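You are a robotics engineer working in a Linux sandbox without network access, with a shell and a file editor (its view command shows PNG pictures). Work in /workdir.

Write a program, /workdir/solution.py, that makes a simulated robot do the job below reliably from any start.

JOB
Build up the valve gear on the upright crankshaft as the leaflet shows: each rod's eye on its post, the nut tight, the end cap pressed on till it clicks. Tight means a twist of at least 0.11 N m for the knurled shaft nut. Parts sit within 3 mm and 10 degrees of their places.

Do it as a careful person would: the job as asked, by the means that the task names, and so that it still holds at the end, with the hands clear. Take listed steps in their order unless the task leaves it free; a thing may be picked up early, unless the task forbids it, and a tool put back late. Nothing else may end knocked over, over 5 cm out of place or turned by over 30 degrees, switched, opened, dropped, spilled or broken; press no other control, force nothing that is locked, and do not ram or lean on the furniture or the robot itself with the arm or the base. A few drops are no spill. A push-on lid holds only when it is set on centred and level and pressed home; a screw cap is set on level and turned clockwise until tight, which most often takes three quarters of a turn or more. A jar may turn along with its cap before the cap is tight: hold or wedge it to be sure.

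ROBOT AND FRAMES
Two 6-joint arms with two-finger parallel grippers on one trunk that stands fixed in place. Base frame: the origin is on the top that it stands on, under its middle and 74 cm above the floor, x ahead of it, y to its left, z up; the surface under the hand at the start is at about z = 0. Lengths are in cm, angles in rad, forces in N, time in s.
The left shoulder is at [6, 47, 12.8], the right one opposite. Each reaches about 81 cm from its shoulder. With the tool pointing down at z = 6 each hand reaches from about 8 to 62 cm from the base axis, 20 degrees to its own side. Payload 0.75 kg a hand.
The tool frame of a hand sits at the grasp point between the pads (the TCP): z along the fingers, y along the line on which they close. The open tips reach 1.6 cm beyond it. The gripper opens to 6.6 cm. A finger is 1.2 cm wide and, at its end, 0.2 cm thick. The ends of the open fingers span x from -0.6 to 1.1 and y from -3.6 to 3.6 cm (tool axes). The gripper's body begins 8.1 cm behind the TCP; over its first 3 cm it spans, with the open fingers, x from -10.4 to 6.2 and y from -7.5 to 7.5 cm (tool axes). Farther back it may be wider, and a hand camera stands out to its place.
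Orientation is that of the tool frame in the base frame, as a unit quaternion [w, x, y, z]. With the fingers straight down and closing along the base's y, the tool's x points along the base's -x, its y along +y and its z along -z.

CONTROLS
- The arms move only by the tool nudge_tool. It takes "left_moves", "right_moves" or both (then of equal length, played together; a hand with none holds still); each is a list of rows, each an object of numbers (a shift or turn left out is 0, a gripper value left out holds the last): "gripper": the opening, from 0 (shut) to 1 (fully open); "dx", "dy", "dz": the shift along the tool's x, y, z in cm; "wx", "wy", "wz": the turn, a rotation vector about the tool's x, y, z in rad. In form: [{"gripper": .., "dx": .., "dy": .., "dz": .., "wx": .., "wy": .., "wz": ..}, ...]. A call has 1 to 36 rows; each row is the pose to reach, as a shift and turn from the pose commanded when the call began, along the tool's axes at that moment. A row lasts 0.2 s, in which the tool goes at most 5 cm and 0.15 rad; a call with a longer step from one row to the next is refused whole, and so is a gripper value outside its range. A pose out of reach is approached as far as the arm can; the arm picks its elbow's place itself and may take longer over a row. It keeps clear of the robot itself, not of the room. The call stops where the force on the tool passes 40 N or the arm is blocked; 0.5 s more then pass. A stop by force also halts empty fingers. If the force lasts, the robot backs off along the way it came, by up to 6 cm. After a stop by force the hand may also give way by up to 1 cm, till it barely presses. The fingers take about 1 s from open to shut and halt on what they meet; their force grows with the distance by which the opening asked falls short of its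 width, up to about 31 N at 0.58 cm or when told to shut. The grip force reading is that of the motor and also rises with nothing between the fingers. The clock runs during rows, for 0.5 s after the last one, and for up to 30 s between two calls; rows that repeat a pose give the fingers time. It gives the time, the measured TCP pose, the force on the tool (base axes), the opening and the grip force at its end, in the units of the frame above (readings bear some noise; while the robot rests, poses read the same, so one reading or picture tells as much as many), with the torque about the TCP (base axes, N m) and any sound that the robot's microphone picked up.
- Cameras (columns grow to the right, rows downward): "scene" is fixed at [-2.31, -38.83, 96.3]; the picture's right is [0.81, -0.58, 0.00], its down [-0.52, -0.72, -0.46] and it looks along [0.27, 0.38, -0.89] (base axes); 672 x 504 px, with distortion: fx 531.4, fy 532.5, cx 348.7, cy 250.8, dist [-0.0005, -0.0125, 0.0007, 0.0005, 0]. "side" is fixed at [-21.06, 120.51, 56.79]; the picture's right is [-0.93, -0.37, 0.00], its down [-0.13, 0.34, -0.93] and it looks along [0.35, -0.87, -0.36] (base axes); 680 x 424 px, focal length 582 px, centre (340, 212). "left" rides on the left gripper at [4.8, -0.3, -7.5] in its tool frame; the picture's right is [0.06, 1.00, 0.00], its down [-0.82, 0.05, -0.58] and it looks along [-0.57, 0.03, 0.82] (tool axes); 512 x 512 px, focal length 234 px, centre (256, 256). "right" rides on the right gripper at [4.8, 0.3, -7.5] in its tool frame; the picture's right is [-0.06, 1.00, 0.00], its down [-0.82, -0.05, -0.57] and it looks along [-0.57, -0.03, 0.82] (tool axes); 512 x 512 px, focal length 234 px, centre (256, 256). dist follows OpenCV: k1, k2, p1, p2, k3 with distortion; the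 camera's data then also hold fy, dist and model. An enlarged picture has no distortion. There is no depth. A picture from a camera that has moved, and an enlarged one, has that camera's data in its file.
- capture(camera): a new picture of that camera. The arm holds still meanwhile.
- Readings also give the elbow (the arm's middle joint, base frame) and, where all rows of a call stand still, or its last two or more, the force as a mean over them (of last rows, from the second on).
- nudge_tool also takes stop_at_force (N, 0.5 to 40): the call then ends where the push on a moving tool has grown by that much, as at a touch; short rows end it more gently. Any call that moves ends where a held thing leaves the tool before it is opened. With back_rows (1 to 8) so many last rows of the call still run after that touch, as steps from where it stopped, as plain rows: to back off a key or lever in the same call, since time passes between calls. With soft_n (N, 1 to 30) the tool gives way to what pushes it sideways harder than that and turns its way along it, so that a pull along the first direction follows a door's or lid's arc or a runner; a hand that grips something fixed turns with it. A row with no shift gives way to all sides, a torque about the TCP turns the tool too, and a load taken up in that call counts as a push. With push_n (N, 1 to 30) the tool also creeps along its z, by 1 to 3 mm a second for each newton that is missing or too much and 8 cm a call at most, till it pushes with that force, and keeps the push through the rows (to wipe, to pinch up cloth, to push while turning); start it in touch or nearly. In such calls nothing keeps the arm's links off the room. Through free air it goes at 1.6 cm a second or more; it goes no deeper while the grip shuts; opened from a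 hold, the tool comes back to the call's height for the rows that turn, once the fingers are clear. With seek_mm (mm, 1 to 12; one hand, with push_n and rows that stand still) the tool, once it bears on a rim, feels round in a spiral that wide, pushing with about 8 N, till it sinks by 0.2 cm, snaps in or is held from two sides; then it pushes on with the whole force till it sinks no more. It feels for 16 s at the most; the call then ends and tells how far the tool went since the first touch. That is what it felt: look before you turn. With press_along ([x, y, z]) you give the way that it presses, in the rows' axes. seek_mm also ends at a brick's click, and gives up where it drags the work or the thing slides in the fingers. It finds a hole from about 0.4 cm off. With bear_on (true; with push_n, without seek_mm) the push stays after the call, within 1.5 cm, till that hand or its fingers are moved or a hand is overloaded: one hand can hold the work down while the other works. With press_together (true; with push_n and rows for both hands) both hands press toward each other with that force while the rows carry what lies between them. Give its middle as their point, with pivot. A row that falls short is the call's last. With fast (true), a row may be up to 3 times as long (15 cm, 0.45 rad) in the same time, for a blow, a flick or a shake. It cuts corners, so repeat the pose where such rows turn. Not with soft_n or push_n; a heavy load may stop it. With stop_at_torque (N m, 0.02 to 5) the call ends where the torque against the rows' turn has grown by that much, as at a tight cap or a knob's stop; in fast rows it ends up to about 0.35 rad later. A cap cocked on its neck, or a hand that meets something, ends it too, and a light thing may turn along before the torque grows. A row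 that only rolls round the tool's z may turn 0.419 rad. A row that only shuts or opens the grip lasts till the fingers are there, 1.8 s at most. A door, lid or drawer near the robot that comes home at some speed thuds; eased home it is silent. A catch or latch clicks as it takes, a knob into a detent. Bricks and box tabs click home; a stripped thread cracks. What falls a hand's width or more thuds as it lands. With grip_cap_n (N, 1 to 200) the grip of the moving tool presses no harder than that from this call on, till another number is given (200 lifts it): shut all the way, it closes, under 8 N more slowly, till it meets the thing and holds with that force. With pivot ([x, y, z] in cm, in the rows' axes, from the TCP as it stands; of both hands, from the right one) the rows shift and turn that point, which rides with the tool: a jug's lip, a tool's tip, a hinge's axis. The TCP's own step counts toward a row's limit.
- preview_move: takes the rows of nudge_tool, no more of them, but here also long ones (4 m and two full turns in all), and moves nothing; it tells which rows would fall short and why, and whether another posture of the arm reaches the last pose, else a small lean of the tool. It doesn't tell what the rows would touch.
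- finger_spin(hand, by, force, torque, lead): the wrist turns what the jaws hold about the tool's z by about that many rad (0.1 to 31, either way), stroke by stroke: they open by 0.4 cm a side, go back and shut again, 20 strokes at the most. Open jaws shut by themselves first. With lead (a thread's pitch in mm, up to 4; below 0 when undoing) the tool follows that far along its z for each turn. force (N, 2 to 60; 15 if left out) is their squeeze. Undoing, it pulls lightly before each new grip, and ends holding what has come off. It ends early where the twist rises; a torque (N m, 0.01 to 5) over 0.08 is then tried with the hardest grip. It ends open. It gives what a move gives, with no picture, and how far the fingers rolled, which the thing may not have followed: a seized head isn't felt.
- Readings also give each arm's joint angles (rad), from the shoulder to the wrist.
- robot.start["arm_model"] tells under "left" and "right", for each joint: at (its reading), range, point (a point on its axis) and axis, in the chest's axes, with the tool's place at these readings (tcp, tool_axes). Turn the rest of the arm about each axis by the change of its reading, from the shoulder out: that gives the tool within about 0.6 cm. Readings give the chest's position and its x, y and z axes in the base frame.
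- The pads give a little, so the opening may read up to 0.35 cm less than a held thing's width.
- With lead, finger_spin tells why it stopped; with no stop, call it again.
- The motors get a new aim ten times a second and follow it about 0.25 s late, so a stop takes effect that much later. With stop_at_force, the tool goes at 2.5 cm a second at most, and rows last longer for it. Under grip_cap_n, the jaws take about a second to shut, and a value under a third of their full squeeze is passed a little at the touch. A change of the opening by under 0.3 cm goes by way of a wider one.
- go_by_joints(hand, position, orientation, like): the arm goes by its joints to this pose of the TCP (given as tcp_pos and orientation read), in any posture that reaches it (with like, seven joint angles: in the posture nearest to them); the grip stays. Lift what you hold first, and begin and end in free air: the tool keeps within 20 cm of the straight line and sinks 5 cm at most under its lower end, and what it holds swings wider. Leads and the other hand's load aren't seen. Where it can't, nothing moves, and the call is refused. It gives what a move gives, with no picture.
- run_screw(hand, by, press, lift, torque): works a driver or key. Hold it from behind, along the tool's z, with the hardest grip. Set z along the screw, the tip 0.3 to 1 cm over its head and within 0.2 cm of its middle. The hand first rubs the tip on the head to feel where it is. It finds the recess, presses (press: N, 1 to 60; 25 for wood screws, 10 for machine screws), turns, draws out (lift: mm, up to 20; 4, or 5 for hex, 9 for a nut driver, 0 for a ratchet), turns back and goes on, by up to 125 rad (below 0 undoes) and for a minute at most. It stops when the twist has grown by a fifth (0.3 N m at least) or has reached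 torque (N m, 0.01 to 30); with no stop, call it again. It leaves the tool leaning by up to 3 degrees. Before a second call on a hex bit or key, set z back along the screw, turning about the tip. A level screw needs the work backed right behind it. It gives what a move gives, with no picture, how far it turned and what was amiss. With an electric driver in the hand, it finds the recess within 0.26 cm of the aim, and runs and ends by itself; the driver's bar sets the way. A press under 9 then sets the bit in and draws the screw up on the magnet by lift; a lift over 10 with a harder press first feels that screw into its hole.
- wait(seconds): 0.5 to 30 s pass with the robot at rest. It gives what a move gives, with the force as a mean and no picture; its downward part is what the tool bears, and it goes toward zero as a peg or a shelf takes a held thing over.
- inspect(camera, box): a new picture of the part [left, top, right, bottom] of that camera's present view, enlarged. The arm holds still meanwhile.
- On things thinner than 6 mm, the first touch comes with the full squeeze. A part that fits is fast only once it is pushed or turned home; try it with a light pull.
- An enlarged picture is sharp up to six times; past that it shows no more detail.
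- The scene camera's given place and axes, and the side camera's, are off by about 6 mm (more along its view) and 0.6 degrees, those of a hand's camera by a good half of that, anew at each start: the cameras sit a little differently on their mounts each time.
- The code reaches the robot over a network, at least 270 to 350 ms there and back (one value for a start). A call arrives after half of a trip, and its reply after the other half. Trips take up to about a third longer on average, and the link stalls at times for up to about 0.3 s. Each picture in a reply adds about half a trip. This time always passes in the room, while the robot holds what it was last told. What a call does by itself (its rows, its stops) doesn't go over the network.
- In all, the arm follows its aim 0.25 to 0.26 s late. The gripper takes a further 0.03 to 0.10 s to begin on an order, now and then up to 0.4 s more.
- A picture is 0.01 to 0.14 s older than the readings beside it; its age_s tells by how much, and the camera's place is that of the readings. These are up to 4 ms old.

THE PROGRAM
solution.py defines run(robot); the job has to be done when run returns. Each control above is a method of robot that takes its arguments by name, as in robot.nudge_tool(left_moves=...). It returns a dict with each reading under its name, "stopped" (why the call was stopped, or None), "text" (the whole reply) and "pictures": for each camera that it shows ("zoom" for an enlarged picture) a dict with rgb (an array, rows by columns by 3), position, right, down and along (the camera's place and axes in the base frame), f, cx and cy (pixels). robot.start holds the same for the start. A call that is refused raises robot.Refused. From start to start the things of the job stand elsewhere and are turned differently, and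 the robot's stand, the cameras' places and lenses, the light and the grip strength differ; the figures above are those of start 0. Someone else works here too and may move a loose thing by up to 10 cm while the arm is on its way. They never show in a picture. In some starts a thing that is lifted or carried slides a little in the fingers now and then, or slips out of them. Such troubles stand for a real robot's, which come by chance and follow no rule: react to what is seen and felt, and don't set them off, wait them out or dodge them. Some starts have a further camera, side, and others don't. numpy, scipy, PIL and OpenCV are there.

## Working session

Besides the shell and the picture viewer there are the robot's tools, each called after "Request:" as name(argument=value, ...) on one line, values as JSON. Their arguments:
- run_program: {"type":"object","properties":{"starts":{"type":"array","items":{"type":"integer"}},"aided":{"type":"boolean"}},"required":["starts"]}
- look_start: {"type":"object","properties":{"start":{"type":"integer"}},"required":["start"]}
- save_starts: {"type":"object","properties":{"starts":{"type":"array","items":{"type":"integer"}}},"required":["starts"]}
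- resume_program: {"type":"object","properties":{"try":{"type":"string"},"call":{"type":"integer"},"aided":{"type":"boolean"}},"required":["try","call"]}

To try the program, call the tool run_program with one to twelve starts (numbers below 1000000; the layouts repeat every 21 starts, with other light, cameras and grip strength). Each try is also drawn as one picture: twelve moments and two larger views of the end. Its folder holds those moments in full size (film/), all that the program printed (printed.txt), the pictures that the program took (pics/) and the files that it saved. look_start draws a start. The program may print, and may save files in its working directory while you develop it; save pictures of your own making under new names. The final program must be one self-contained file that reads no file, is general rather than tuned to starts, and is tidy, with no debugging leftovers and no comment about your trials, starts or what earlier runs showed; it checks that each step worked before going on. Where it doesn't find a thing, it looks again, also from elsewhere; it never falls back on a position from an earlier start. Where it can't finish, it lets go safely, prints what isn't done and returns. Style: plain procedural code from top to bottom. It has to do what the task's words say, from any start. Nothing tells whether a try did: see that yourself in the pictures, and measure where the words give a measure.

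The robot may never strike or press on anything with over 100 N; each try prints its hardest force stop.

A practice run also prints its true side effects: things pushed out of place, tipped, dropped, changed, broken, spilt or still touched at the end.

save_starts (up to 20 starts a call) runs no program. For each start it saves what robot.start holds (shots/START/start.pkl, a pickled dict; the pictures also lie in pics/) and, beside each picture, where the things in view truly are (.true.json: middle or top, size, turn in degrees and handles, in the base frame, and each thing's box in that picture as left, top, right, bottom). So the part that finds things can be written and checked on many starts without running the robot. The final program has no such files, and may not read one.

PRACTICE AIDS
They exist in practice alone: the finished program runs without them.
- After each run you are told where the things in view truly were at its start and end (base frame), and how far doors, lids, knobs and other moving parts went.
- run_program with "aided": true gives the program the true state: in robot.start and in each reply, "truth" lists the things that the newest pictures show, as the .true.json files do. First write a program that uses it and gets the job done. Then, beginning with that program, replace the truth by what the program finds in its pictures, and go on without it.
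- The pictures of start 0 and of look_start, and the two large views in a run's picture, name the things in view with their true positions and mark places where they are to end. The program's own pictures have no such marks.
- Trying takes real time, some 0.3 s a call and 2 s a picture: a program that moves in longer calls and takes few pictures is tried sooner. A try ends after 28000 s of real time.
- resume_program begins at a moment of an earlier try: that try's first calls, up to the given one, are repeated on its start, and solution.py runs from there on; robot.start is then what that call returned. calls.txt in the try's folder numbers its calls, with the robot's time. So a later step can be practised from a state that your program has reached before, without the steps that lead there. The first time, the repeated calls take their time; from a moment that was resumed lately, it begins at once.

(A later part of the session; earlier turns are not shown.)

View /tmp/a.png

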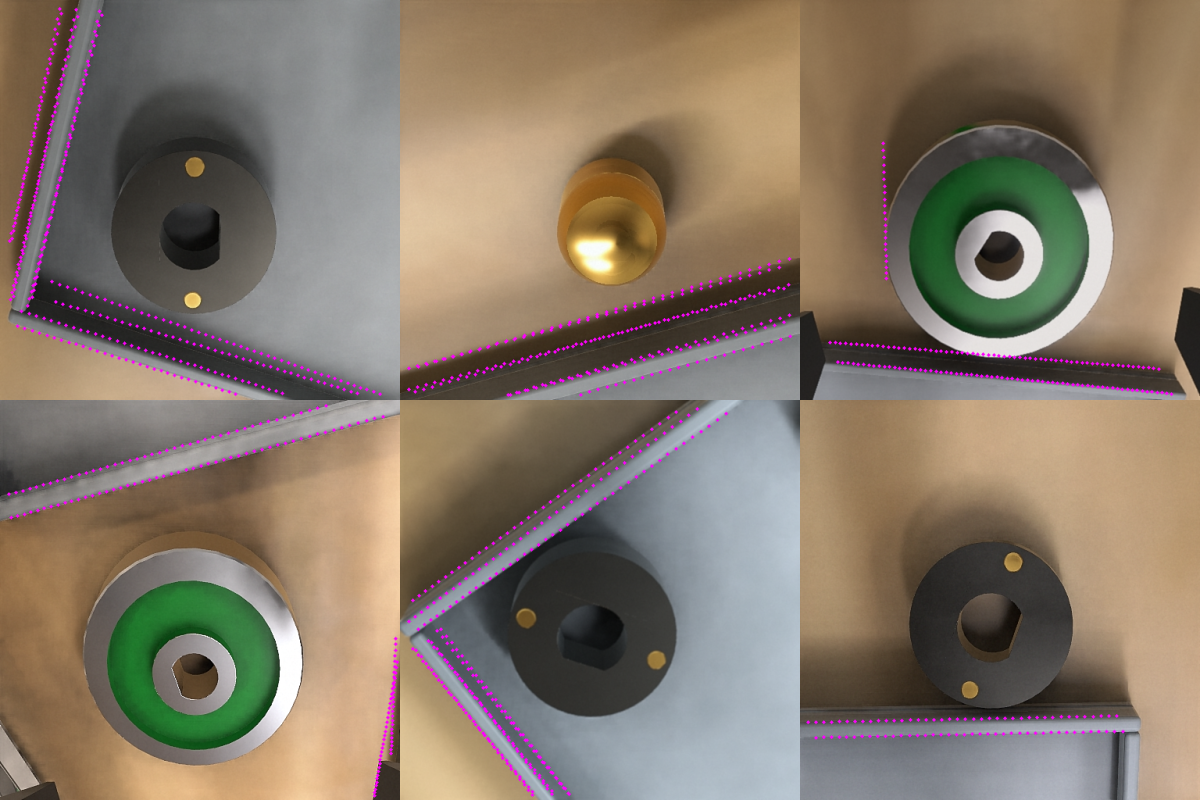

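```bash
cd /workdir; wc -l dev/src/*.py; cat dev/src/a_geometry.py dev/src/b_arm.py
```

```text
   83 dev/src/a_geometry.py
  227 dev/src/b_arm.py
  220 dev/src/c_edges.py
  182 dev/src/d_models.py
  131 dev/src/e_travel.py
  201 dev/src/f_calibrate.py
  298 dev/src/g_survey.py
  324 dev/src/h_handle.py
  216 dev/src/j_assemble.py
  158 dev/src/k_main.py
 2040 total
from itertools import islice

import numpy as np
import cv2
from numpy.linalg import inv, norm
from scipy import fft, ndimage
from scipy.spatial import cKDTree
from scipy.spatial.transform import Rotation

HANDS = ("left", "right")
UP, HEAD_DOWN = np.array([0.0, 0.0, 1.0]), np.diag([1.0, -1, -1])
state = {}


class Trouble(Exception):
    """A step that could not be done."""


class Missing(Trouble):
    """A part that a search of the whole table did not turn up."""


# ---------------------------------------------------------------- geometry

def turn(vector):
    return cv2.Rodrigues(np.array(vector, float))[0]


def angles(R):
    return Rotation.from_matrix(R).as_rotvec()


def pose(place=(0, 0, 0), R=np.eye(3)):
    T = np.eye(4)
    T[:3, :3], T[:3, 3] = R, place
    return T


def about_z(a):
    c, s = np.cos(a), np.sin(a)
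    return np.array([[c, -s, 0], [s, c, 0], [0, 0, 1]])


def about_y(a):
    c, s = np.cos(a), np.sin(a)
    return np.array([[c, 0, s], [0, 1, 0], [-s, 0, c]])


def upright(x, y, z, yaw=0.0):
    return pose((x, y, z), about_z(yaw))


def to_vector(T):
    return np.r_[T[:3, 3], angles(T[:3, :3])]


def to_pose(vector):
    return pose(vector[:3], turn(vector[3:]))


def apply(T, points):
    return np.asarray(points, float) @ T[:3, :3].T + T[:3, 3]


def shifted(T, shift):
    return pose(shift) @ T


def heading(T):
    return np.arctan2(T[1, 0], T[0, 0])


def tilt(T):
    return np.arccos(np.clip(T[2, 2], -1, 1))


def wrap(a):
    return (a + np.pi) % (2 * np.pi) - np.pi


def between(A, B, t):
    return pose(A[:3, 3] + t * (B[:3, 3] - A[:3, 3]), A[:3, :3] @ turn(t * angles(A[:3, :3].T @ B[:3, :3])))


# ---------------------------------------------------------------- the arms

SIDE = {"left": 1, "right": -1}
SHOULDER = {hand: np.array([6.0, 47.0 * SIDE[hand], 12.8]) for hand in HANDS}
UPPER_ARM, ELBOW_SET, FOREARM, WRIST_TO_TCP = np.hypot(30, 6), np.arctan2(6, 30), 30.0, 19.97
JOINT_LOW = np.array([-2.9, -1.7, 0.45, -1.5, 0.2, -2.93])
JOINT_HIGH = np.array([2.9, 1.1, 2.98, 1.5, 2.08, 2.93])
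FRICTION = np.array([1.7, 11, 7.7, 4, 4.7, 4]) / 1000
SAG = np.array([0, 14.4, 7.9, 0, 0, 0]) / 1000
MOUNT = {"left": to_pose([4.78, -0.294, -7.37, -0.4899, -0.4606, 1.4596]),
         "right": to_pose([4.80, 0.297, -7.37, -0.4682, -0.4977, 1.5748])}
TIP = 1.6
PINCH = np.array([0.3, 0, 1.55])
FULL_OPENING = 6.6


def links(hand, q):
    """Tool pose, elbow and wrist at the joint angles q."""
    s = SIDE[hand]
    R = about_z(-s * q[0]) @ about_y(q[1])
    elbow = SHOULDER[hand] + R @ [6, 0, 30]
    R = R @ about_y(q[2])
    wrist = elbow + R[:, 2] * FOREARM
    R = R @ about_z(-s * q[3]) @ about_y(q[4]) @ about_z(-s * q[5])
    return pose(wrist + R[:, 2] * WRIST_TO_TCP, R), elbow, wrist


def joints(hand, T):
    """Joint angles for a tool pose, with the elbow up; the arm is straight where it falls short."""
    s = SIDE[hand]
    w = T[:3, 3] - T[:3, 2] * WRIST_TO_TCP - SHOULDER[hand]
    waist = np.arctan2(w[1], w[0])
    bend = np.arccos(np.clip((w @ w - UPPER_ARM ** 2 - FOREARM ** 2) / (2 * UPPER_ARM * FOREARM), -1, 1))
    lift = np.arctan2(norm(w[:2]), w[2]) - np.arctan2(FOREARM * np.sin(bend), UPPER_ARM + FOREARM * np.cos(bend))
    M = (about_z(waist) @ about_y(lift + bend)).T @ T[:3, :3]
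    return np.array([-s * waist, lift - ELBOW_SET, bend + ELBOW_SET, -s * np.arctan2(M[1, 2], M[0, 2]),
                     np.arccos(np.clip(M[2, 2], -1, 1)), -s * np.arctan2(M[2, 1], -M[2, 0])])


def solve(hand, T):
    """The joint readings at which the tool truly has the pose T, or None if it is out of reach."""
    true = joints(hand, T)
    q = true - state[hand]["errors"][:6]
    if true[2] < ELBOW_SET + 0.1 or (q < JOINT_LOW).any() or (q > JOINT_HIGH).any():
        return None
    return q


def tool_pose(hand, q=None):
    return links(hand, (state[hand]["q"] if q is None else q) + state[hand]["errors"][:6])[0]


def camera_mount(hand):
    return to_pose(state[hand]["errors"][6:]) @ MOUNT[hand]


def camera_pose(hand, q=None):
    return tool_pose(hand, q) @ camera_mount(hand)


def outward(hand, point):
    way = np.r_[np.asarray(point, float)[:2] - SHOULDER[hand][:2], 0]
    return way / norm(way)


def hand_down(hand, place, yaw, lean=0.0):
    """Fingers down, the camera's side toward yaw, the tips swung away from the shoulder by lean."""
    swing = turn(lean * np.cross(outward(hand, place), UP))
    return pose(place, swing @ about_z(yaw) @ HEAD_DOWN)


def take_readings(reply):
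    state["reply"] = reply
    state["clicked"] |= any(sound in str(reply.get("heard")) for sound in ("snap", "click"))
    for hand in HANDS:
        w, x, y, z = reply[hand + "_orientation"]
        T = pose(reply[hand + "_tcp_pos"], Rotation.from_quat([x, y, z, w]).as_matrix())
        state[hand].update(read=T, q=joints(hand, T), width=reply[hand + "_grip_width"])


def begin(robot):
    state.clear()
    state.update(robot=robot, built=0, sightings=[], clutter=np.zeros((0, 2)), loose=[], hunches=[], doubted=[], shunned=[],
                 leads=[], mishap=False, carrier=None, turned=0.0, clicked=False, dice=np.random.default_rng(1))
    for hand in HANDS:
        state[hand] = {"errors": np.zeros(12), "sag": SAG.copy(), "holds": None, "held": np.eye(4), "opening": FULL_OPENING,
                       "adrift": False, "bias": np.zeros(3),
                       "lens": {key: robot.start["pictures"][hand][key] for key in ("f", "cx", "cy")}}
    take_readings(robot.start)
    for hand in HANDS:
        state[hand].update(aim=state[hand]["q"], first=state[hand]["q"])


def relaxed(hand):
    """The aim at which no joint leans against its friction."""
    return state[hand]["q"] - state[hand]["sag"]


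def check_stop(hand):
    state[hand]["adrift"] = bool(state["reply"]["stopped"])
    if state[hand]["adrift"]:
        state[hand]["aim"] = relaxed(hand)
        raise Trouble("the %s arm was stopped: %s" % (hand, state["reply"]["stopped"]))


def command(hand, aims, opening=None, **options):
    """Plays joint aims as rows."""
    arm = state[hand]
    while aims:
        batch, aims = aims[:36], aims[36:]
        origin = inv(links(hand, arm["aim"])[0])
        rows = [dict(zip(("dx", "dy", "dz", "wx", "wy", "wz"), to_vector(origin @ links(hand, q)[0]).tolist()))
                for q in batch]
        if opening is not None:
            rows[0]["gripper"] = float(np.clip(opening / FULL_OPENING, 0, 1))
        reply = state["robot"].nudge_tool(**{hand + "_moves": rows}, **options)
        take_readings(reply)
        arm["aim"] = batch[-1]
        check_stop(hand)


def subdivide(hand, path, speed):
    """Cuts a joint path into steps that one row each can make."""
    out = []
    for a, b in zip(path, path[1:]):
        marks = [links(hand, a + (b - a) * t)[0] for t in np.linspace(0, 1, 9)]
        steps = np.array([to_vector(inv(A) @ B) for A, B in zip(marks, marks[1:])])
        count = int(np.ceil(8 * max(norm(steps[:, :3], axis=1).max() / speed, norm(steps[:, 3:], axis=1).max() / 0.14)))
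        out += [a + (b - a) * (i + 1) / max(count, 1) for i in range(max(count, 1))]
    return out


def follow(hand, path, speed=4.5, opening=None, free=True, rest=1, **options):
    """Moves through joint readings; each joint is aimed past its goal by what friction and sag will hold back."""
    arm = state[hand]
    start, last, way, aims = arm["q"], arm["q"], np.zeros(6), [arm["aim"]]
    for q in path:
        moving = abs(q - last) > 0.001
        way, last = np.where(moving, np.sign(q - last), way), np.where(moving, q, last)
        if len(aims) == 1:
            aims.append(relaxed(hand) + way * FRICTION)
        aims.append(last - arm["sag"] + way * FRICTION)
    command(hand, subdivide(hand, aims, speed) + aims[-1:] * rest, opening, **options)
    if free:
        arm["sag"] = np.clip(arm["sag"] + 0.3 * (abs(last - start) > 0.012) * (arm["q"] - last), SAG - 0.02, SAG + 0.02)


def swing(hand, q):
    """Goes joint by joint to the readings q."""
    arm = state[hand]
    aim = np.clip(q - arm["sag"] + np.sign(q - arm["q"]) * FRICTION, JOINT_LOW - 0.03, JOINT_HIGH + 0.03)
    T = links(hand, aim)[0]
    try:
        take_readings(state["robot"].go_by_joints(hand=hand, position=T[:3, 3].tolist(), like=np.insert(aim, 2, 0).tolist(),
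                                                  orientation=np.roll(Rotation.from_matrix(T[:3, :3]).as_quat(), 1).tolist()))
    except state["robot"].Refused as refusal:
        print('REFUSED',refusal)
        follow(hand, [q])
    else:
        arm["aim"] = aim
        check_stop(hand)


def straight(hand, start, goal, step=2.0):
    """Joint readings along the straight way between two tool poses, or None if that way is out of reach."""
    change = to_vector(inv(start) @ goal)
    count = int(np.ceil(max(norm(change[:3]) / step, norm(change[3:]) / 0.13, 1)))
    path = [solve(hand, between(start, goal, (i + 1) / count)) for i in range(count)]
    if path[-1] is None or sum(q is None for q in path) > 2:
        return None
    path = [q for q in path if q is not None]
    return None if any(abs(a[5] - b[5]) > 1 for a, b in zip([joints(hand, start)] + path, path)) else path


def slide(hand, goal, speed=2.0, **options):
    path = straight(hand, tool_pose(hand), goal, speed * 0.7)
    if path is None:
        raise Trouble("a place is out of reach")
    follow(hand, path, speed, **options)


def trimmed(hand, goal, held):
    """Joint readings that bring what rides on the tool to the place and heading of goal, by shoulder and wrist alone."""
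    def miss(q):
        T = tool_pose(hand, q) @ held
        return np.r_[(T - goal)[:3, 3], wrap(heading(T) - heading(goal))]

    q, free = state[hand]["q"].copy(), [1, 3, 4, 5]
    for _ in range(3):
        J = np.array([(miss(q + 1e-5 * np.eye(6)[i]) - miss(q)) / 1e-5 for i in free]).T
        q[free] -= np.linalg.solve(J, miss(q))
    return q


def home_in(hand, goal, held, across, height, yaw, tries=6):
    """Corrects, joint by joint, what is off by more than these tolerances; a joint that sticks is aimed farther."""
    more, tolerance = np.zeros(6), np.array([1, height / 42, 1, across / 21, across / 21, yaw])
    for _ in range(tries):
        now = state[hand]["q"]
        miss = trimmed(hand, goal, held) - now
        miss[abs(miss) < tolerance] = 0
        if not miss.any():
            break
        more = np.where(more * miss > 0, more, 0)
        follow(hand, [now + miss + more], 1.0, free=False)
        more += 0.004 * np.sign(miss) * (abs(state[hand]["q"] - now) < 0.5 * abs(miss))


def roll(hand, by, step=0.4, **options):
    """Turns the tool about its z, clockwise from above, as far as the wrist allows; returns how far."""
    arm, sign = state[hand], -SIDE[hand]
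    before = arm["q"][5]
    by = sign * (np.clip(arm["aim"][5] + sign * by, JOINT_LOW[5] + 0.05, JOINT_HIGH[5] - 0.05) - arm["aim"][5])
    rows = [{"wz": float(a)} for a in np.linspace(0, by, int(abs(by) / step) + 2)[1:]]
    take_readings(state["robot"].nudge_tool(**{hand + "_moves": rows}, **options))
    arm["aim"] = arm["aim"] + sign * by * np.eye(6)[5]
    check_stop(hand)
    return sign * (arm["q"][5] - before)


def twist(hand):
    return -state[hand]["read"][:3, 2] @ state["reply"][hand + "_torque"]


def grip(hand, opening, rows=2, **options):
    command(hand, [relaxed(hand)] * rows, opening, **options)
```

```bash
cd /workdir; cat dev/src/c_edges.py dev/src/d_models.py
```

```text
# ---------------------------------------------------------------- fitting shapes to pictures
# A model is a dict. Its "solids" are upright prisms (outline, bottom, top, which edges show),
# the outline a disc or a convex polygon. Its "marks" are further rings and lines.

def disc(x, y, r):
    return np.array([x, y, r], float)


def box(x0, x1, y0, y1):
    return np.array([[x0, y0], [x1, y0], [x1, y1], [x0, y1]], float)


def ring(x, y, r, z, step, start=0.0, end=2 * np.pi):
    n = max(10, int(r * (end - start) / step))
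    a = start + (np.arange(n) + 0.5) / n * (end - start)
    c, s = np.cos(a), np.sin(a)
    return np.stack([x + r * c, y + r * s, np.full(n, z)], 1), np.stack([-s, c, np.zeros(n)], 1)


def line(a, b, step):
    a, b = np.array(a, float), np.array(b, float)
    n = max(2, int(norm(b - a) / step))
    return a + np.outer((np.arange(n) + 0.5) / n, b - a), np.tile((b - a) / norm(b - a), (n, 1))


def outline(shape, low, high, which, eye, step):
    """Points and directions on the top, bottom and side edges of a prism, seen from eye."""
    out = []
    if shape.ndim == 1:
        x, y, r = shape
        a = np.arctan2(eye[1] - y, eye[0] - x)
        half = np.arccos(min(r / max(np.hypot(eye[0] - x, eye[1] - y), 1e-6), 1))
        if "t" in which:
            out.append(ring(x, y, r, high, step))
        if (half > 0.1 or eye[2] < low) and "b" in which:
            out.append(ring(x, y, r, low, step, *((a - half, a + half) if eye[2] > low else ())))
        if half > 0.1 and "s" in which:
            for b in (a - half, a + half):
                out.append(line([x + r * np.cos(b), y + r * np.sin(b), low],
                                [x + r * np.cos(b), y + r * np.sin(b), high], 2 * step))
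        return out
    ends = np.roll(shape, -1, 0)
    front = (ends - shape)[:, 1] * (eye[0] - shape[:, 0]) > (ends - shape)[:, 0] * (eye[1] - shape[:, 1])
    for a, b, near, turning in zip(shape, ends, front, front != np.roll(front, 1)):
        if "t" in which:
            out.append(line([*a, high], [*b, high], 1.5 * step))
        if "b" in which and near:
            out.append(line([*a, low], [*b, low], 1.5 * step))
        if "s" in which and turning:
            out.append(line([*a, low], [*a, high], 2 * step))
    return out


def hidden(points, eye, solids):
    out = np.zeros(len(points), bool)
    ray = eye - points
    rise = np.where(abs(ray[:, 2]) < 1e-6, 1e-6, ray[:, 2])
    for shape, low, high, _ in solids:
        a, b = (low + 0.01 - points[:, 2]) / rise, (high - 0.01 - points[:, 2]) / rise
        enter, leave = np.maximum(np.minimum(a, b), 0), np.minimum(np.maximum(a, b), 1)
        if shape.ndim == 1:
            e = points[:, :2] - shape[:2]
            t = np.clip(-(e * ray[:, :2]).sum(1) / ((ray[:, :2] ** 2).sum(1) + 1e-9), enter, leave)
            out |= (enter < leave) & (norm(e + t[:, None] * ray[:, :2], axis=1) < shape[2] - 0.012)
        else:
            side = np.roll(shape, -1, 0) - shape
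            normal = side[:, ::-1] * [1, -1] / norm(side, axis=1)[:, None]
            speed = ray[:, :2] @ normal.T
            t = -(points[:, :2] @ normal.T - (shape * normal).sum(1) + 0.012) / np.where(abs(speed) < 1e-9, 1e-9, speed)
            out |= (np.maximum(enter, np.where(speed < 0, t, 0).max(1))
                    < np.minimum(leave, np.where(speed >= 0, t, 1).min(1)))
    return out


def edges(model, eye, step):
    """Points and directions on the edges of a model that can be seen from eye."""
    pieces = [piece for solid in model["solids"] for piece in outline(*solid, eye, step)]
    for mark in model["marks"]:
        pieces.append(ring(*mark[:4], step, *mark[4:]) if np.ndim(mark[0]) == 0 else line(*mark, step))
    points, ways = np.vstack([p for p, _ in pieces]), np.vstack([w for _, w in pieces])
    seen = ~hidden(points, eye, model["solids"])
    return points[seen], ways[seen]


def given_pose(picture):
    u, _, v = np.linalg.svd(np.array([picture["right"], picture["down"], picture["along"]], float).T)
    return pose(picture["position"], u @ v)


def pixels(picture, points):
    """Column and row of points given in the camera's frame."""
    flat = points[..., :2] / np.maximum(points[..., 2:], 0.1)
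    return flat * [picture["f"], picture.get("fy", picture["f"])] + [picture["cx"] - 0.5, picture["cy"] - 0.5]


def inside(picture, at, margin=3):
    rows, columns = picture["rgb"].shape[:2]
    return (at > margin).all(-1) & (at[..., 0] < columns - 1 - margin) & (at[..., 1] < rows - 1 - margin)


def tones(picture, blur):
    if ("tones", blur) not in picture:
        picture["tones", blur] = cv2.GaussianBlur(picture["rgb"].astype(np.float32) + 25, (0, 0), blur)
    return picture["tones", blur]


def tones_at(picture, points, blur):
    at = pixels(picture, points).astype(np.float32)
    return cv2.remap(tones(picture, blur), at, None, cv2.INTER_LINEAR, borderMode=cv2.BORDER_REPLICATE)


def crossings(picture, model, T, reach, step, blur, covered):
    """Where, and how strongly, the picture has edges across each edge point of the model at pose T."""
    points, ways = edges(model, inv(T)[:3, 3], step)
    seen = apply(T, points)
    at = pixels(picture, seen)
    along = pixels(picture, apply(T, points + 0.01 * ways)) - at
    length = norm(along, axis=1)
    use = inside(picture, at) & (length * seen[:, 2] / picture["f"] > 0.002) & (seen[:, 2] > 1)
    if covered is not None:
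        use &= ~covered(seen)
    if not use.any():
        return None
    points, at, along = points[use], at[use], along[use] / length[use, None]
    across = along[:, ::-1] * [-1, 1]
    s = np.arange(-reach - 1, reach + 1.01, 0.5 if reach <= 5 else 1.0)
    profile = 0
    for k in (-2 * blur, 0, 2 * blur):
        grid = ((at + k * along)[:, None] + s[:, None] * across[:, None]).astype(np.float32)
        profile = profile + cv2.remap(tones(picture, blur), grid, None, cv2.INTER_CUBIC, borderMode=cv2.BORDER_REPLICATE)
    profile = profile / profile.mean(1, keepdims=True)
    slope = norm(profile[:, 2:] - profile[:, :-2], axis=2) / (s[2] - s[0]) * blur / 1.21
    a, b, c = slope[:, :-2], slope[:, 1:-1], slope[:, 2:]
    peak = (b > a) & (b >= c)
    where = s[2:-2] + (s[1] - s[0]) * 0.5 * (a - c) / np.minimum(a - 2 * b + c, -1e-9) * peak
    b = b * peak
    strength = b * b / (b * b + 0.03 ** 2) * (0.3 + b / (b.max(1, keepdims=True) + 1e-9)) / 1.3
    return points, at, across, where, strength


def nearest_edge(where, strength, now, spread):
    weight = strength * np.exp(-0.5 * ((where - now[:, None]) / spread) ** 2)
    total = weight.sum(1)
    return (weight * where).sum(1) / (total + 1e-12), total / (total + 0.15)


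def fit(pictures, model, T, reach=8, step=0.1, prior=(3, 3, 3, 0.3, 0.3, 0.3), covered=None, finest=0.8):
    """Refines the pose T of a model in a camera's frame; prior is how far it may be off, in its own axes.
    Returns the pose, the share of edges that were found and the pose's covariance."""
    back, stiffness, spread = inv(T), 1 / np.square(prior), reach / 1.5
    while True:
        coarse = 2 if spread >= 3 else 1
        found = [(p, crossings(p, model, T, int(np.ceil(max(3, 2.5 * spread))), step * coarse, 0.7 * coarse, covered))
                 for p in pictures]
        found = [(p, *c) for p, c in found if c is not None]
        if not found:
            return T, 0.0, np.diag(1 / stiffness)
        for _ in range(4):
            H, pull, weights = np.diag(stiffness), -stiffness * to_vector(back @ T), []
            for picture, points, at, across, where, strength in found:
                seen = apply(T, points)
                now = ((pixels(picture, seen) - at) * across).sum(1)
                edge, weight = nearest_edge(where, strength, now, spread)
                a = np.c_[across, -(across * seen[:, :2]).sum(1) / seen[:, 2]] * (picture["f"] / seen[:, 2:]) @ T[:3, :3]
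                J = np.c_[a, np.cross(points, a)]
                H = H + J.T @ (J * weight[:, None]) / (2 * spread) ** 2
                pull = pull + J.T @ (weight * (edge - now)) / (2 * spread) ** 2
                weights.append(weight)
            T = T @ to_pose(np.linalg.solve(H, pull))
        if spread <= finest:
            return T, np.concatenate(weights).mean(), inv(H)
        spread = max(finest, spread / 1.6)


def edge_field(view):
    """A field whose size tells how clear an edge is and whose phase is twice the direction across it."""
    view = np.log(view)
    slope = (cv2.Sobel(view, -1, 1, 0) + 1j * cv2.Sobel(view, -1, 0, 1)) / 8
    field = (slope * slope).mean(2)
    return (field / (abs(field) + 0.025 ** 2)).astype(np.complex64)


def plan_view(picture, camera, centre, size, cell, covered=None):
    """The picture's edge field as seen from above, laid on the level plane through centre."""
    ticks = (np.arange(size) - size // 2) * cell
    seen = apply(inv(camera), np.stack([*np.meshgrid(ticks, ticks), np.zeros((size, size))], -1) + centre)
    shrink = picture["f"] * cell / norm(camera[:3, 3] - centre)
    field = edge_field(tones_at(picture, seen, round(max(0.7, 0.4 * shrink), 1))) * inside(picture, pixels(picture, seen), 2)
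    if covered is not None:
        marked = abs(field) > 0.12
        field[marked] *= ~covered(seen[marked])
    return field


def smooth_spectrum(field, cells):
    rows, columns = (fft.fftfreq(n).astype(np.float32) ** 2 for n in field.shape)
    return fft.fft2(field) * np.exp(-20 * cells ** 2 * (rows[:, None] + columns))


def stamp(model, camera, centre, place, size, cell):
    """The edge field that a model at place would give in a plan view, with its centre in the first cell."""
    eye = camera[:3, 3]
    points, ways = edges(model, apply(inv(place), eye), 0.6 * cell)
    flat = []
    for p in (apply(place, points), apply(place, points + 0.01 * ways)):
        p = eye + (p - eye) * (centre[2] - eye[2]) / (p[:, 2:] - eye[2]) - centre
        flat.append((p[:, 0] + 1j * p[:, 1]) / cell)
    along = flat[1] - flat[0]
    at, along = (a[abs(along) > 0.003 / cell] for a in (flat[0], along))
    field = np.zeros((size, size), np.complex64)
    field[np.rint(at.imag).astype(int) % size, np.rint(at.real).astype(int) % size] = -(along / abs(along)) ** 2
    return field


def match_map(spectrum, model, camera, centre, place, cell):
    """For each shift of the model from place, the share of its edges that the plan view has."""
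    field = stamp(model, camera, centre, place, len(spectrum), cell)
    return fft.ifft2(spectrum * np.conj(fft.fft2(field))).real / max(np.count_nonzero(field), 1)


# ---------------------------------------------------------------- the stand and the parts
# The stand's frame lies on the table under the shaft, x toward the back post, y toward the left post.
# A part's frame lies under its bore, with the bore's flat toward -x, like the shaft's; a rod's eye is at +x.

SHAFT_RADIUS, SHAFT_FLAT, SHAFT_FOOT, SHOULDER_TOP, STUD_RADIUS, STUD_TOP = 0.595, 0.457, 8.0, 17.1, 0.388, 19.65
POSTS = {"left": (0, 7.6, 9.4), "right": (0, -7.6, 10.6), "back": (6.2, 0, 12.9)}
PLATE_TOP, RIM_TOP, PIN_LENGTH = 1.3, 1.3, 1.2
LEAFLET_LEAN = 0.49
BORE, BORE_FLAT, THROW = 0.624, 0.486, 0.4
PLATE = {"solids": [(box(-4.78, 7.75, -9.46, 9.46), 0, PLATE_TOP, "t"), (disc(0, 0, 1.95), PLATE_TOP, 2.1, "b")], "marks": []}


def flat_ring(radius, flat, z):
    half = np.arccos(flat / radius)
    width = radius * np.sin(half)
    return [(0, 0, radius, z, np.pi + half, 3 * np.pi - half), ((-flat, -width, z), (-flat, width, z))]


def bare_stand():
    half = np.arccos(SHAFT_FLAT / SHAFT_RADIUS)
    a = np.pi + np.linspace(half, 2 * np.pi - half, 30)
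    solids = [PLATE["solids"][0], (disc(0, 0, 2.3), PLATE_TOP, 7.7, ""),
              (SHAFT_RADIUS * np.c_[np.cos(a), np.sin(a)], SHAFT_FOOT, SHOULDER_TOP, "s"),
              (disc(0, 0, STUD_RADIUS), SHOULDER_TOP, STUD_TOP - 0.1, "s")]
    marks = flat_ring(SHAFT_RADIUS, SHAFT_FLAT, SHOULDER_TOP) + [(0, 0, 0.3, STUD_TOP)]
    for x, y, top in POSTS.values():
        solids += [(disc(x, y, 0.54), PLATE_TOP, top, "ts"), (disc(x, y, 0.242), top, top + PIN_LENGTH - 0.11, "s")]
        marks.append((x, y, 0.123, top + PIN_LENGTH))
    return {"solids": solids, "marks": marks}


def part(solids, marks, *, height, width, tips, radius, rings, colours, face=0.87, centre=(0, 0), keyed=False, length=0,
         even=True, lead=0.0, least=0.55):
    """width: between the fingers; tips: the fingertips' height; centre: where they grip; radius: the outline round it;
    rings: a height and the circles there by which it is spotted; face: the radius at which its colour shows;
    even: whether its outline is the same at any turn;
    lead: its head start over parts that look like a piece of it; least: the share of its edges that a fit must find."""
    return {"solids": solids, "marks": marks, "height": height, "width": width, "tips": tips, "radius": radius,
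            "rings": rings, "colours": colours.split(), "face": face, "centre": np.array(centre, float), "keyed": keyed,
            "length": length, "even": even, "lead": lead, "least": least}


def sheave(x, y, colours):
    return part([(disc(x, y, 1.75), 0, 0.2, "t"), (disc(x, y, 1.4), 0.2, 1.2, "tbs")], flat_ring(BORE, BORE_FLAT, 1.2),
                height=1.2, width=2.8, tips=0.45, radius=1.75, rings=(1.2, 1.4), colours=colours, face=1.15, centre=(x, y),
                keyed=True, even=False)


def rod(length, colours):
    shank = np.array([[1.7, -0.575], [length - 0.5, -0.343], [length - 0.5, 0.343], [1.7, 0.575]])
    solids = [(disc(0, 0, 1.8), 0, 0.9, "t"), (disc(length, 0, 0.64), 0, 0.9, "t"), (shank, 0.1, 0.8, "t"),
              (box(-0.77, 0.77, 1.5, 2.37), 0.1, 0.86, "t"), (box(-0.77, 0.77, -2.37, -1.5), 0.1, 0.86, "t")]
    return part(solids, [(0, 0, 1.42, 0.9), (length, 0, 0.288, 0.9)], height=0.9, width=1.05, tips=0.2, radius=length - 2.2,
                rings=(0.9, 1.8, 1.42), colours=colours, centre=(3.0, 0), keyed=True, length=length, even=False)


PARTS = {
    "bush": part([(disc(0, 0, 0.95), 0, 0.95, ""), (disc(0, 0, 1.3), 0.95, 1.16, "t"), (disc(0, 0, 1.26), 1.16, 1.2, "t")],
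                 [(0, 0, 0.62, 1.2)], height=1.2, width=2.6, tips=0.5, radius=1.3, rings=(1.2, 1.28, 0.62), colours="gold glare"),
    "bright sheave": sheave(0, THROW, "grey glare"),
    "black sheave": sheave(0, -THROW, "dark grey"),
    "brass sheave": sheave(THROW, 0, "gold glare"),
    "bronze rod": rod(7.2, "gold glare"),
    "green rod": rod(5.8, "green"),
    "collar": part([(disc(0, 0, 1.975), 0, 0.2, "t"), (disc(0, 0, 1.11), 0.2, 1.06, "tbs"), (disc(0, 0, 1.07), 1.06, 1.1, "t")],
                   [(0, 0, BORE, 1.1)], height=1.1, width=2.2, tips=0.42, radius=2.0, rings=(0.2, 1.975),
                   colours="grey dark glare", lead=0.12),
    "flywheel": part([(disc(0, 0, 2.83), 0, 1.4, "t")], flat_ring(BORE, BORE_FLAT, 1.4) + [(0, 0, 2.255, 1.4), (0, 0, 1.107, 1.4)],
                     height=1.4, width=5.7, tips=0.45, radius=2.85, rings=(1.4, 2.83, 2.255), colours="green", face=1.7,
                     keyed=True, lead=0.2),
    "coupling": part([(disc(0, 0, 1.5), 0, 1.0, "ts")],
                     flat_ring(BORE, BORE_FLAT, 1.0) + [(0, 1.225, 0.162, 1.0), (0, -1.225, 0.162, 1.0)],
                     height=1.0, width=3.0, tips=0.3, radius=1.5, rings=(1.0, 1.5, 0.62), colours="dark grey", keyed=True,
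                     even=False),
    "nut": part([(disc(0, 0, 1.122), 0, 1.2, "t")], [(0, 0, 0.43, 1.2)], height=1.2, width=2.25, tips=0.4, radius=1.15,
                rings=(1.2, 1.11, 0.43), colours="gold glare", face=0.75, least=0.4),
    "cap": part([(disc(0, 0, 0.81), 0, 0.7, "ts"), (disc(0, 0, 0.72), 0.7, 1.15, "")], [(0, 0, 0.658, 1.3)], height=1.6,
                width=1.6, tips=0.25, radius=0.8, rings=(0.8, 0.8), colours="gold glare", face=0.45, lead=-0.05),
}
SHEAVES = ("bright sheave", "brass sheave", "black sheave")


def turned_shape(name, discs, rings=()):
    """A round part with all the edges it may show in any posture: discs (radius, bottom, top) and rings on both faces."""
    x, y = PARTS[name]["centre"]
    return {"solids": [(disc(x, y, r), low, high, "tbs") for r, low, high in discs],
            "marks": [(x, y, r, z) for r in rings for z in (0, PARTS[name]["height"])]}


TUMBLED = {"bush": turned_shape("bush", [(0.95, 0, 0.95), (1.3, 0.95, 1.2)], [0.62]),
           **{name: turned_shape(name, [(1.75, 0, 0.2), (1.4, 0.2, 1.2)]) for name in SHEAVES},
           "collar": turned_shape("collar", [(1.975, 0, 0.2), (1.11, 0.2, 1.1)], [BORE]),
           "flywheel": turned_shape("flywheel", [(2.83, 0, 1.4)], [BORE, 1.107, 2.255]),
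           "coupling": turned_shape("coupling", [(1.5, 0, 1.0)], [BORE]),
           "nut": turned_shape("nut", [(0.73, 0, 0.3), (1.122, 0.3, 1.2)], [0.46]),
           "cap": {"solids": [(disc(0, 0, 0.81), 0, 0.83, "tbs"), (disc(0, 0, 0.78), 0.83, 1.2, "s"), (disc(0, 0, 0.63), 1.2, 1.44, "t")],
                   "marks": [(0, 0, 0.42, 0)]}}
TUMBLED["nut"]["marks"] += [(p, p + 0.8 * UP) for p in ring(0, 0, 1.125, 0.35, 0.5)[0]]

# The leaflet's steps: each part and its pose on the stand.
STEPS = [("bush", upright(0, 0, 8.0)),
         ("bright sheave", upright(0, 0, 9.2)),
         ("bronze rod", upright(0, THROW, 9.4, np.pi / 2)),
         ("black sheave", upright(0, 0, 10.4)),
         ("bronze rod", upright(0, -THROW, 10.6, -np.pi / 2)),
         ("collar", upright(0, 0, 11.6)),
         ("brass sheave", upright(0, 0, 12.7)),
         ("green rod", upright(THROW, 0, 12.9)),
         ("collar", upright(0, 0, 13.9)),
         ("flywheel", upright(0, 0, 15.0)),
         ("coupling", upright(0, 0, 16.4)),
         ("nut", upright(0, 0, 17.45)),
         ("cap", upright(0, 0, 18.85))]


def around(centre, radius, low=0.0, high=0.0):
    points = ring(0, 0, radius, 0, 0.8)[0] + centre
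    return np.vstack([points + UP * low, points + UP * high])


def outline_points(name, T):
    model = PARTS[name]
    if model["length"]:
        shank = grid(np.arange(2.6, model["length"], 0.8), [-0.5, 0.5], [0.8])
        return apply(T, np.vstack([around((0, 0, 0), 2.4, 0, 0.9), shank, around((model["length"], 0, 0), 0.7, 0, 0.9)]))
    return apply(T, around((*model["centre"], 0), model["radius"], 0, model["height"]))


def middle(name, T):
    return apply(T, (*PARTS[name]["centre"], PARTS[name]["height"] / 2))


def gap_to_part(name, T, points):
    """How far points on the table (x, y) lie outside a part's outline."""
    model = PARTS[name]
    if not model["length"]:
        return norm(points - middle(name, T)[:2], axis=1) - model["radius"]
    x, y = ((points - T[:2, 3]) @ about_z(heading(T))[:2, :2]).T
    return np.minimum(np.hypot(x, y) - 2.5, np.hypot(x - np.clip(x, 0, model["length"]), y) - 0.7)


def lowest_point(name, T):
    if PARTS[name]["length"]:
        return outline_points(name, T)[:, 2].min()
    solids = TUMBLED[name]["solids"] + PARTS[name]["solids"]
    return min(apply(T, (*shape[:2], z))[2] - shape[2] * np.sin(tilt(T))
               for shape, *ends, _ in solids for z in ends)


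def placed_solids(model, T):
    """A model's solids at an upright pose, with no edges of their own."""
    flat = lambda points: apply(T, np.c_[points, np.zeros(len(points))])[:, :2]
    return [(disc(*flat([shape[:2]])[0], shape[2]) if shape.ndim == 1 else flat(shape), low + T[2, 3], high + T[2, 3], "")
            for shape, low, high, _ in model["solids"]]


def built_stand():
    """The stand, with the parts that are on it hiding what lies behind them."""
    model = bare_stand()
    for name, seat in STEPS[:state["built"]]:
        model["solids"] += placed_solids(PARTS[name], seat)
    return model


def leaflet_edges():
    """The outline of the leaflet's face and of its dark panel; its frame lies under the middle of its foot."""
    marks = []
    for frame in (box(-21, 21, 0, 29.7), box(-19.5, -8.9, 0.9, 8.0)):
        corners = [(0.3 + s * np.sin(LEAFLET_LEAN), y, 0.3 + s * np.cos(LEAFLET_LEAN)) for y, s in frame]
        marks += list(zip(corners, corners[1:] + corners[:1]))
    return {"solids": [], "marks": marks}


def finger_edges(opening):
    marks = []
    for s in (1, -1):
        front, back = np.array([0.77, s * opening / 2, 1.55]), np.array([-0.155, s * opening / 2, 1.55])
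        outer = front + (0, s * 0.395, 0)
        marks += [(front, back), (back, back + (-1.476, s * 0.416, -4)), (outer, outer + (0.6, s * 1.32, -3))]
    return {"solids": [], "marks": marks}
```

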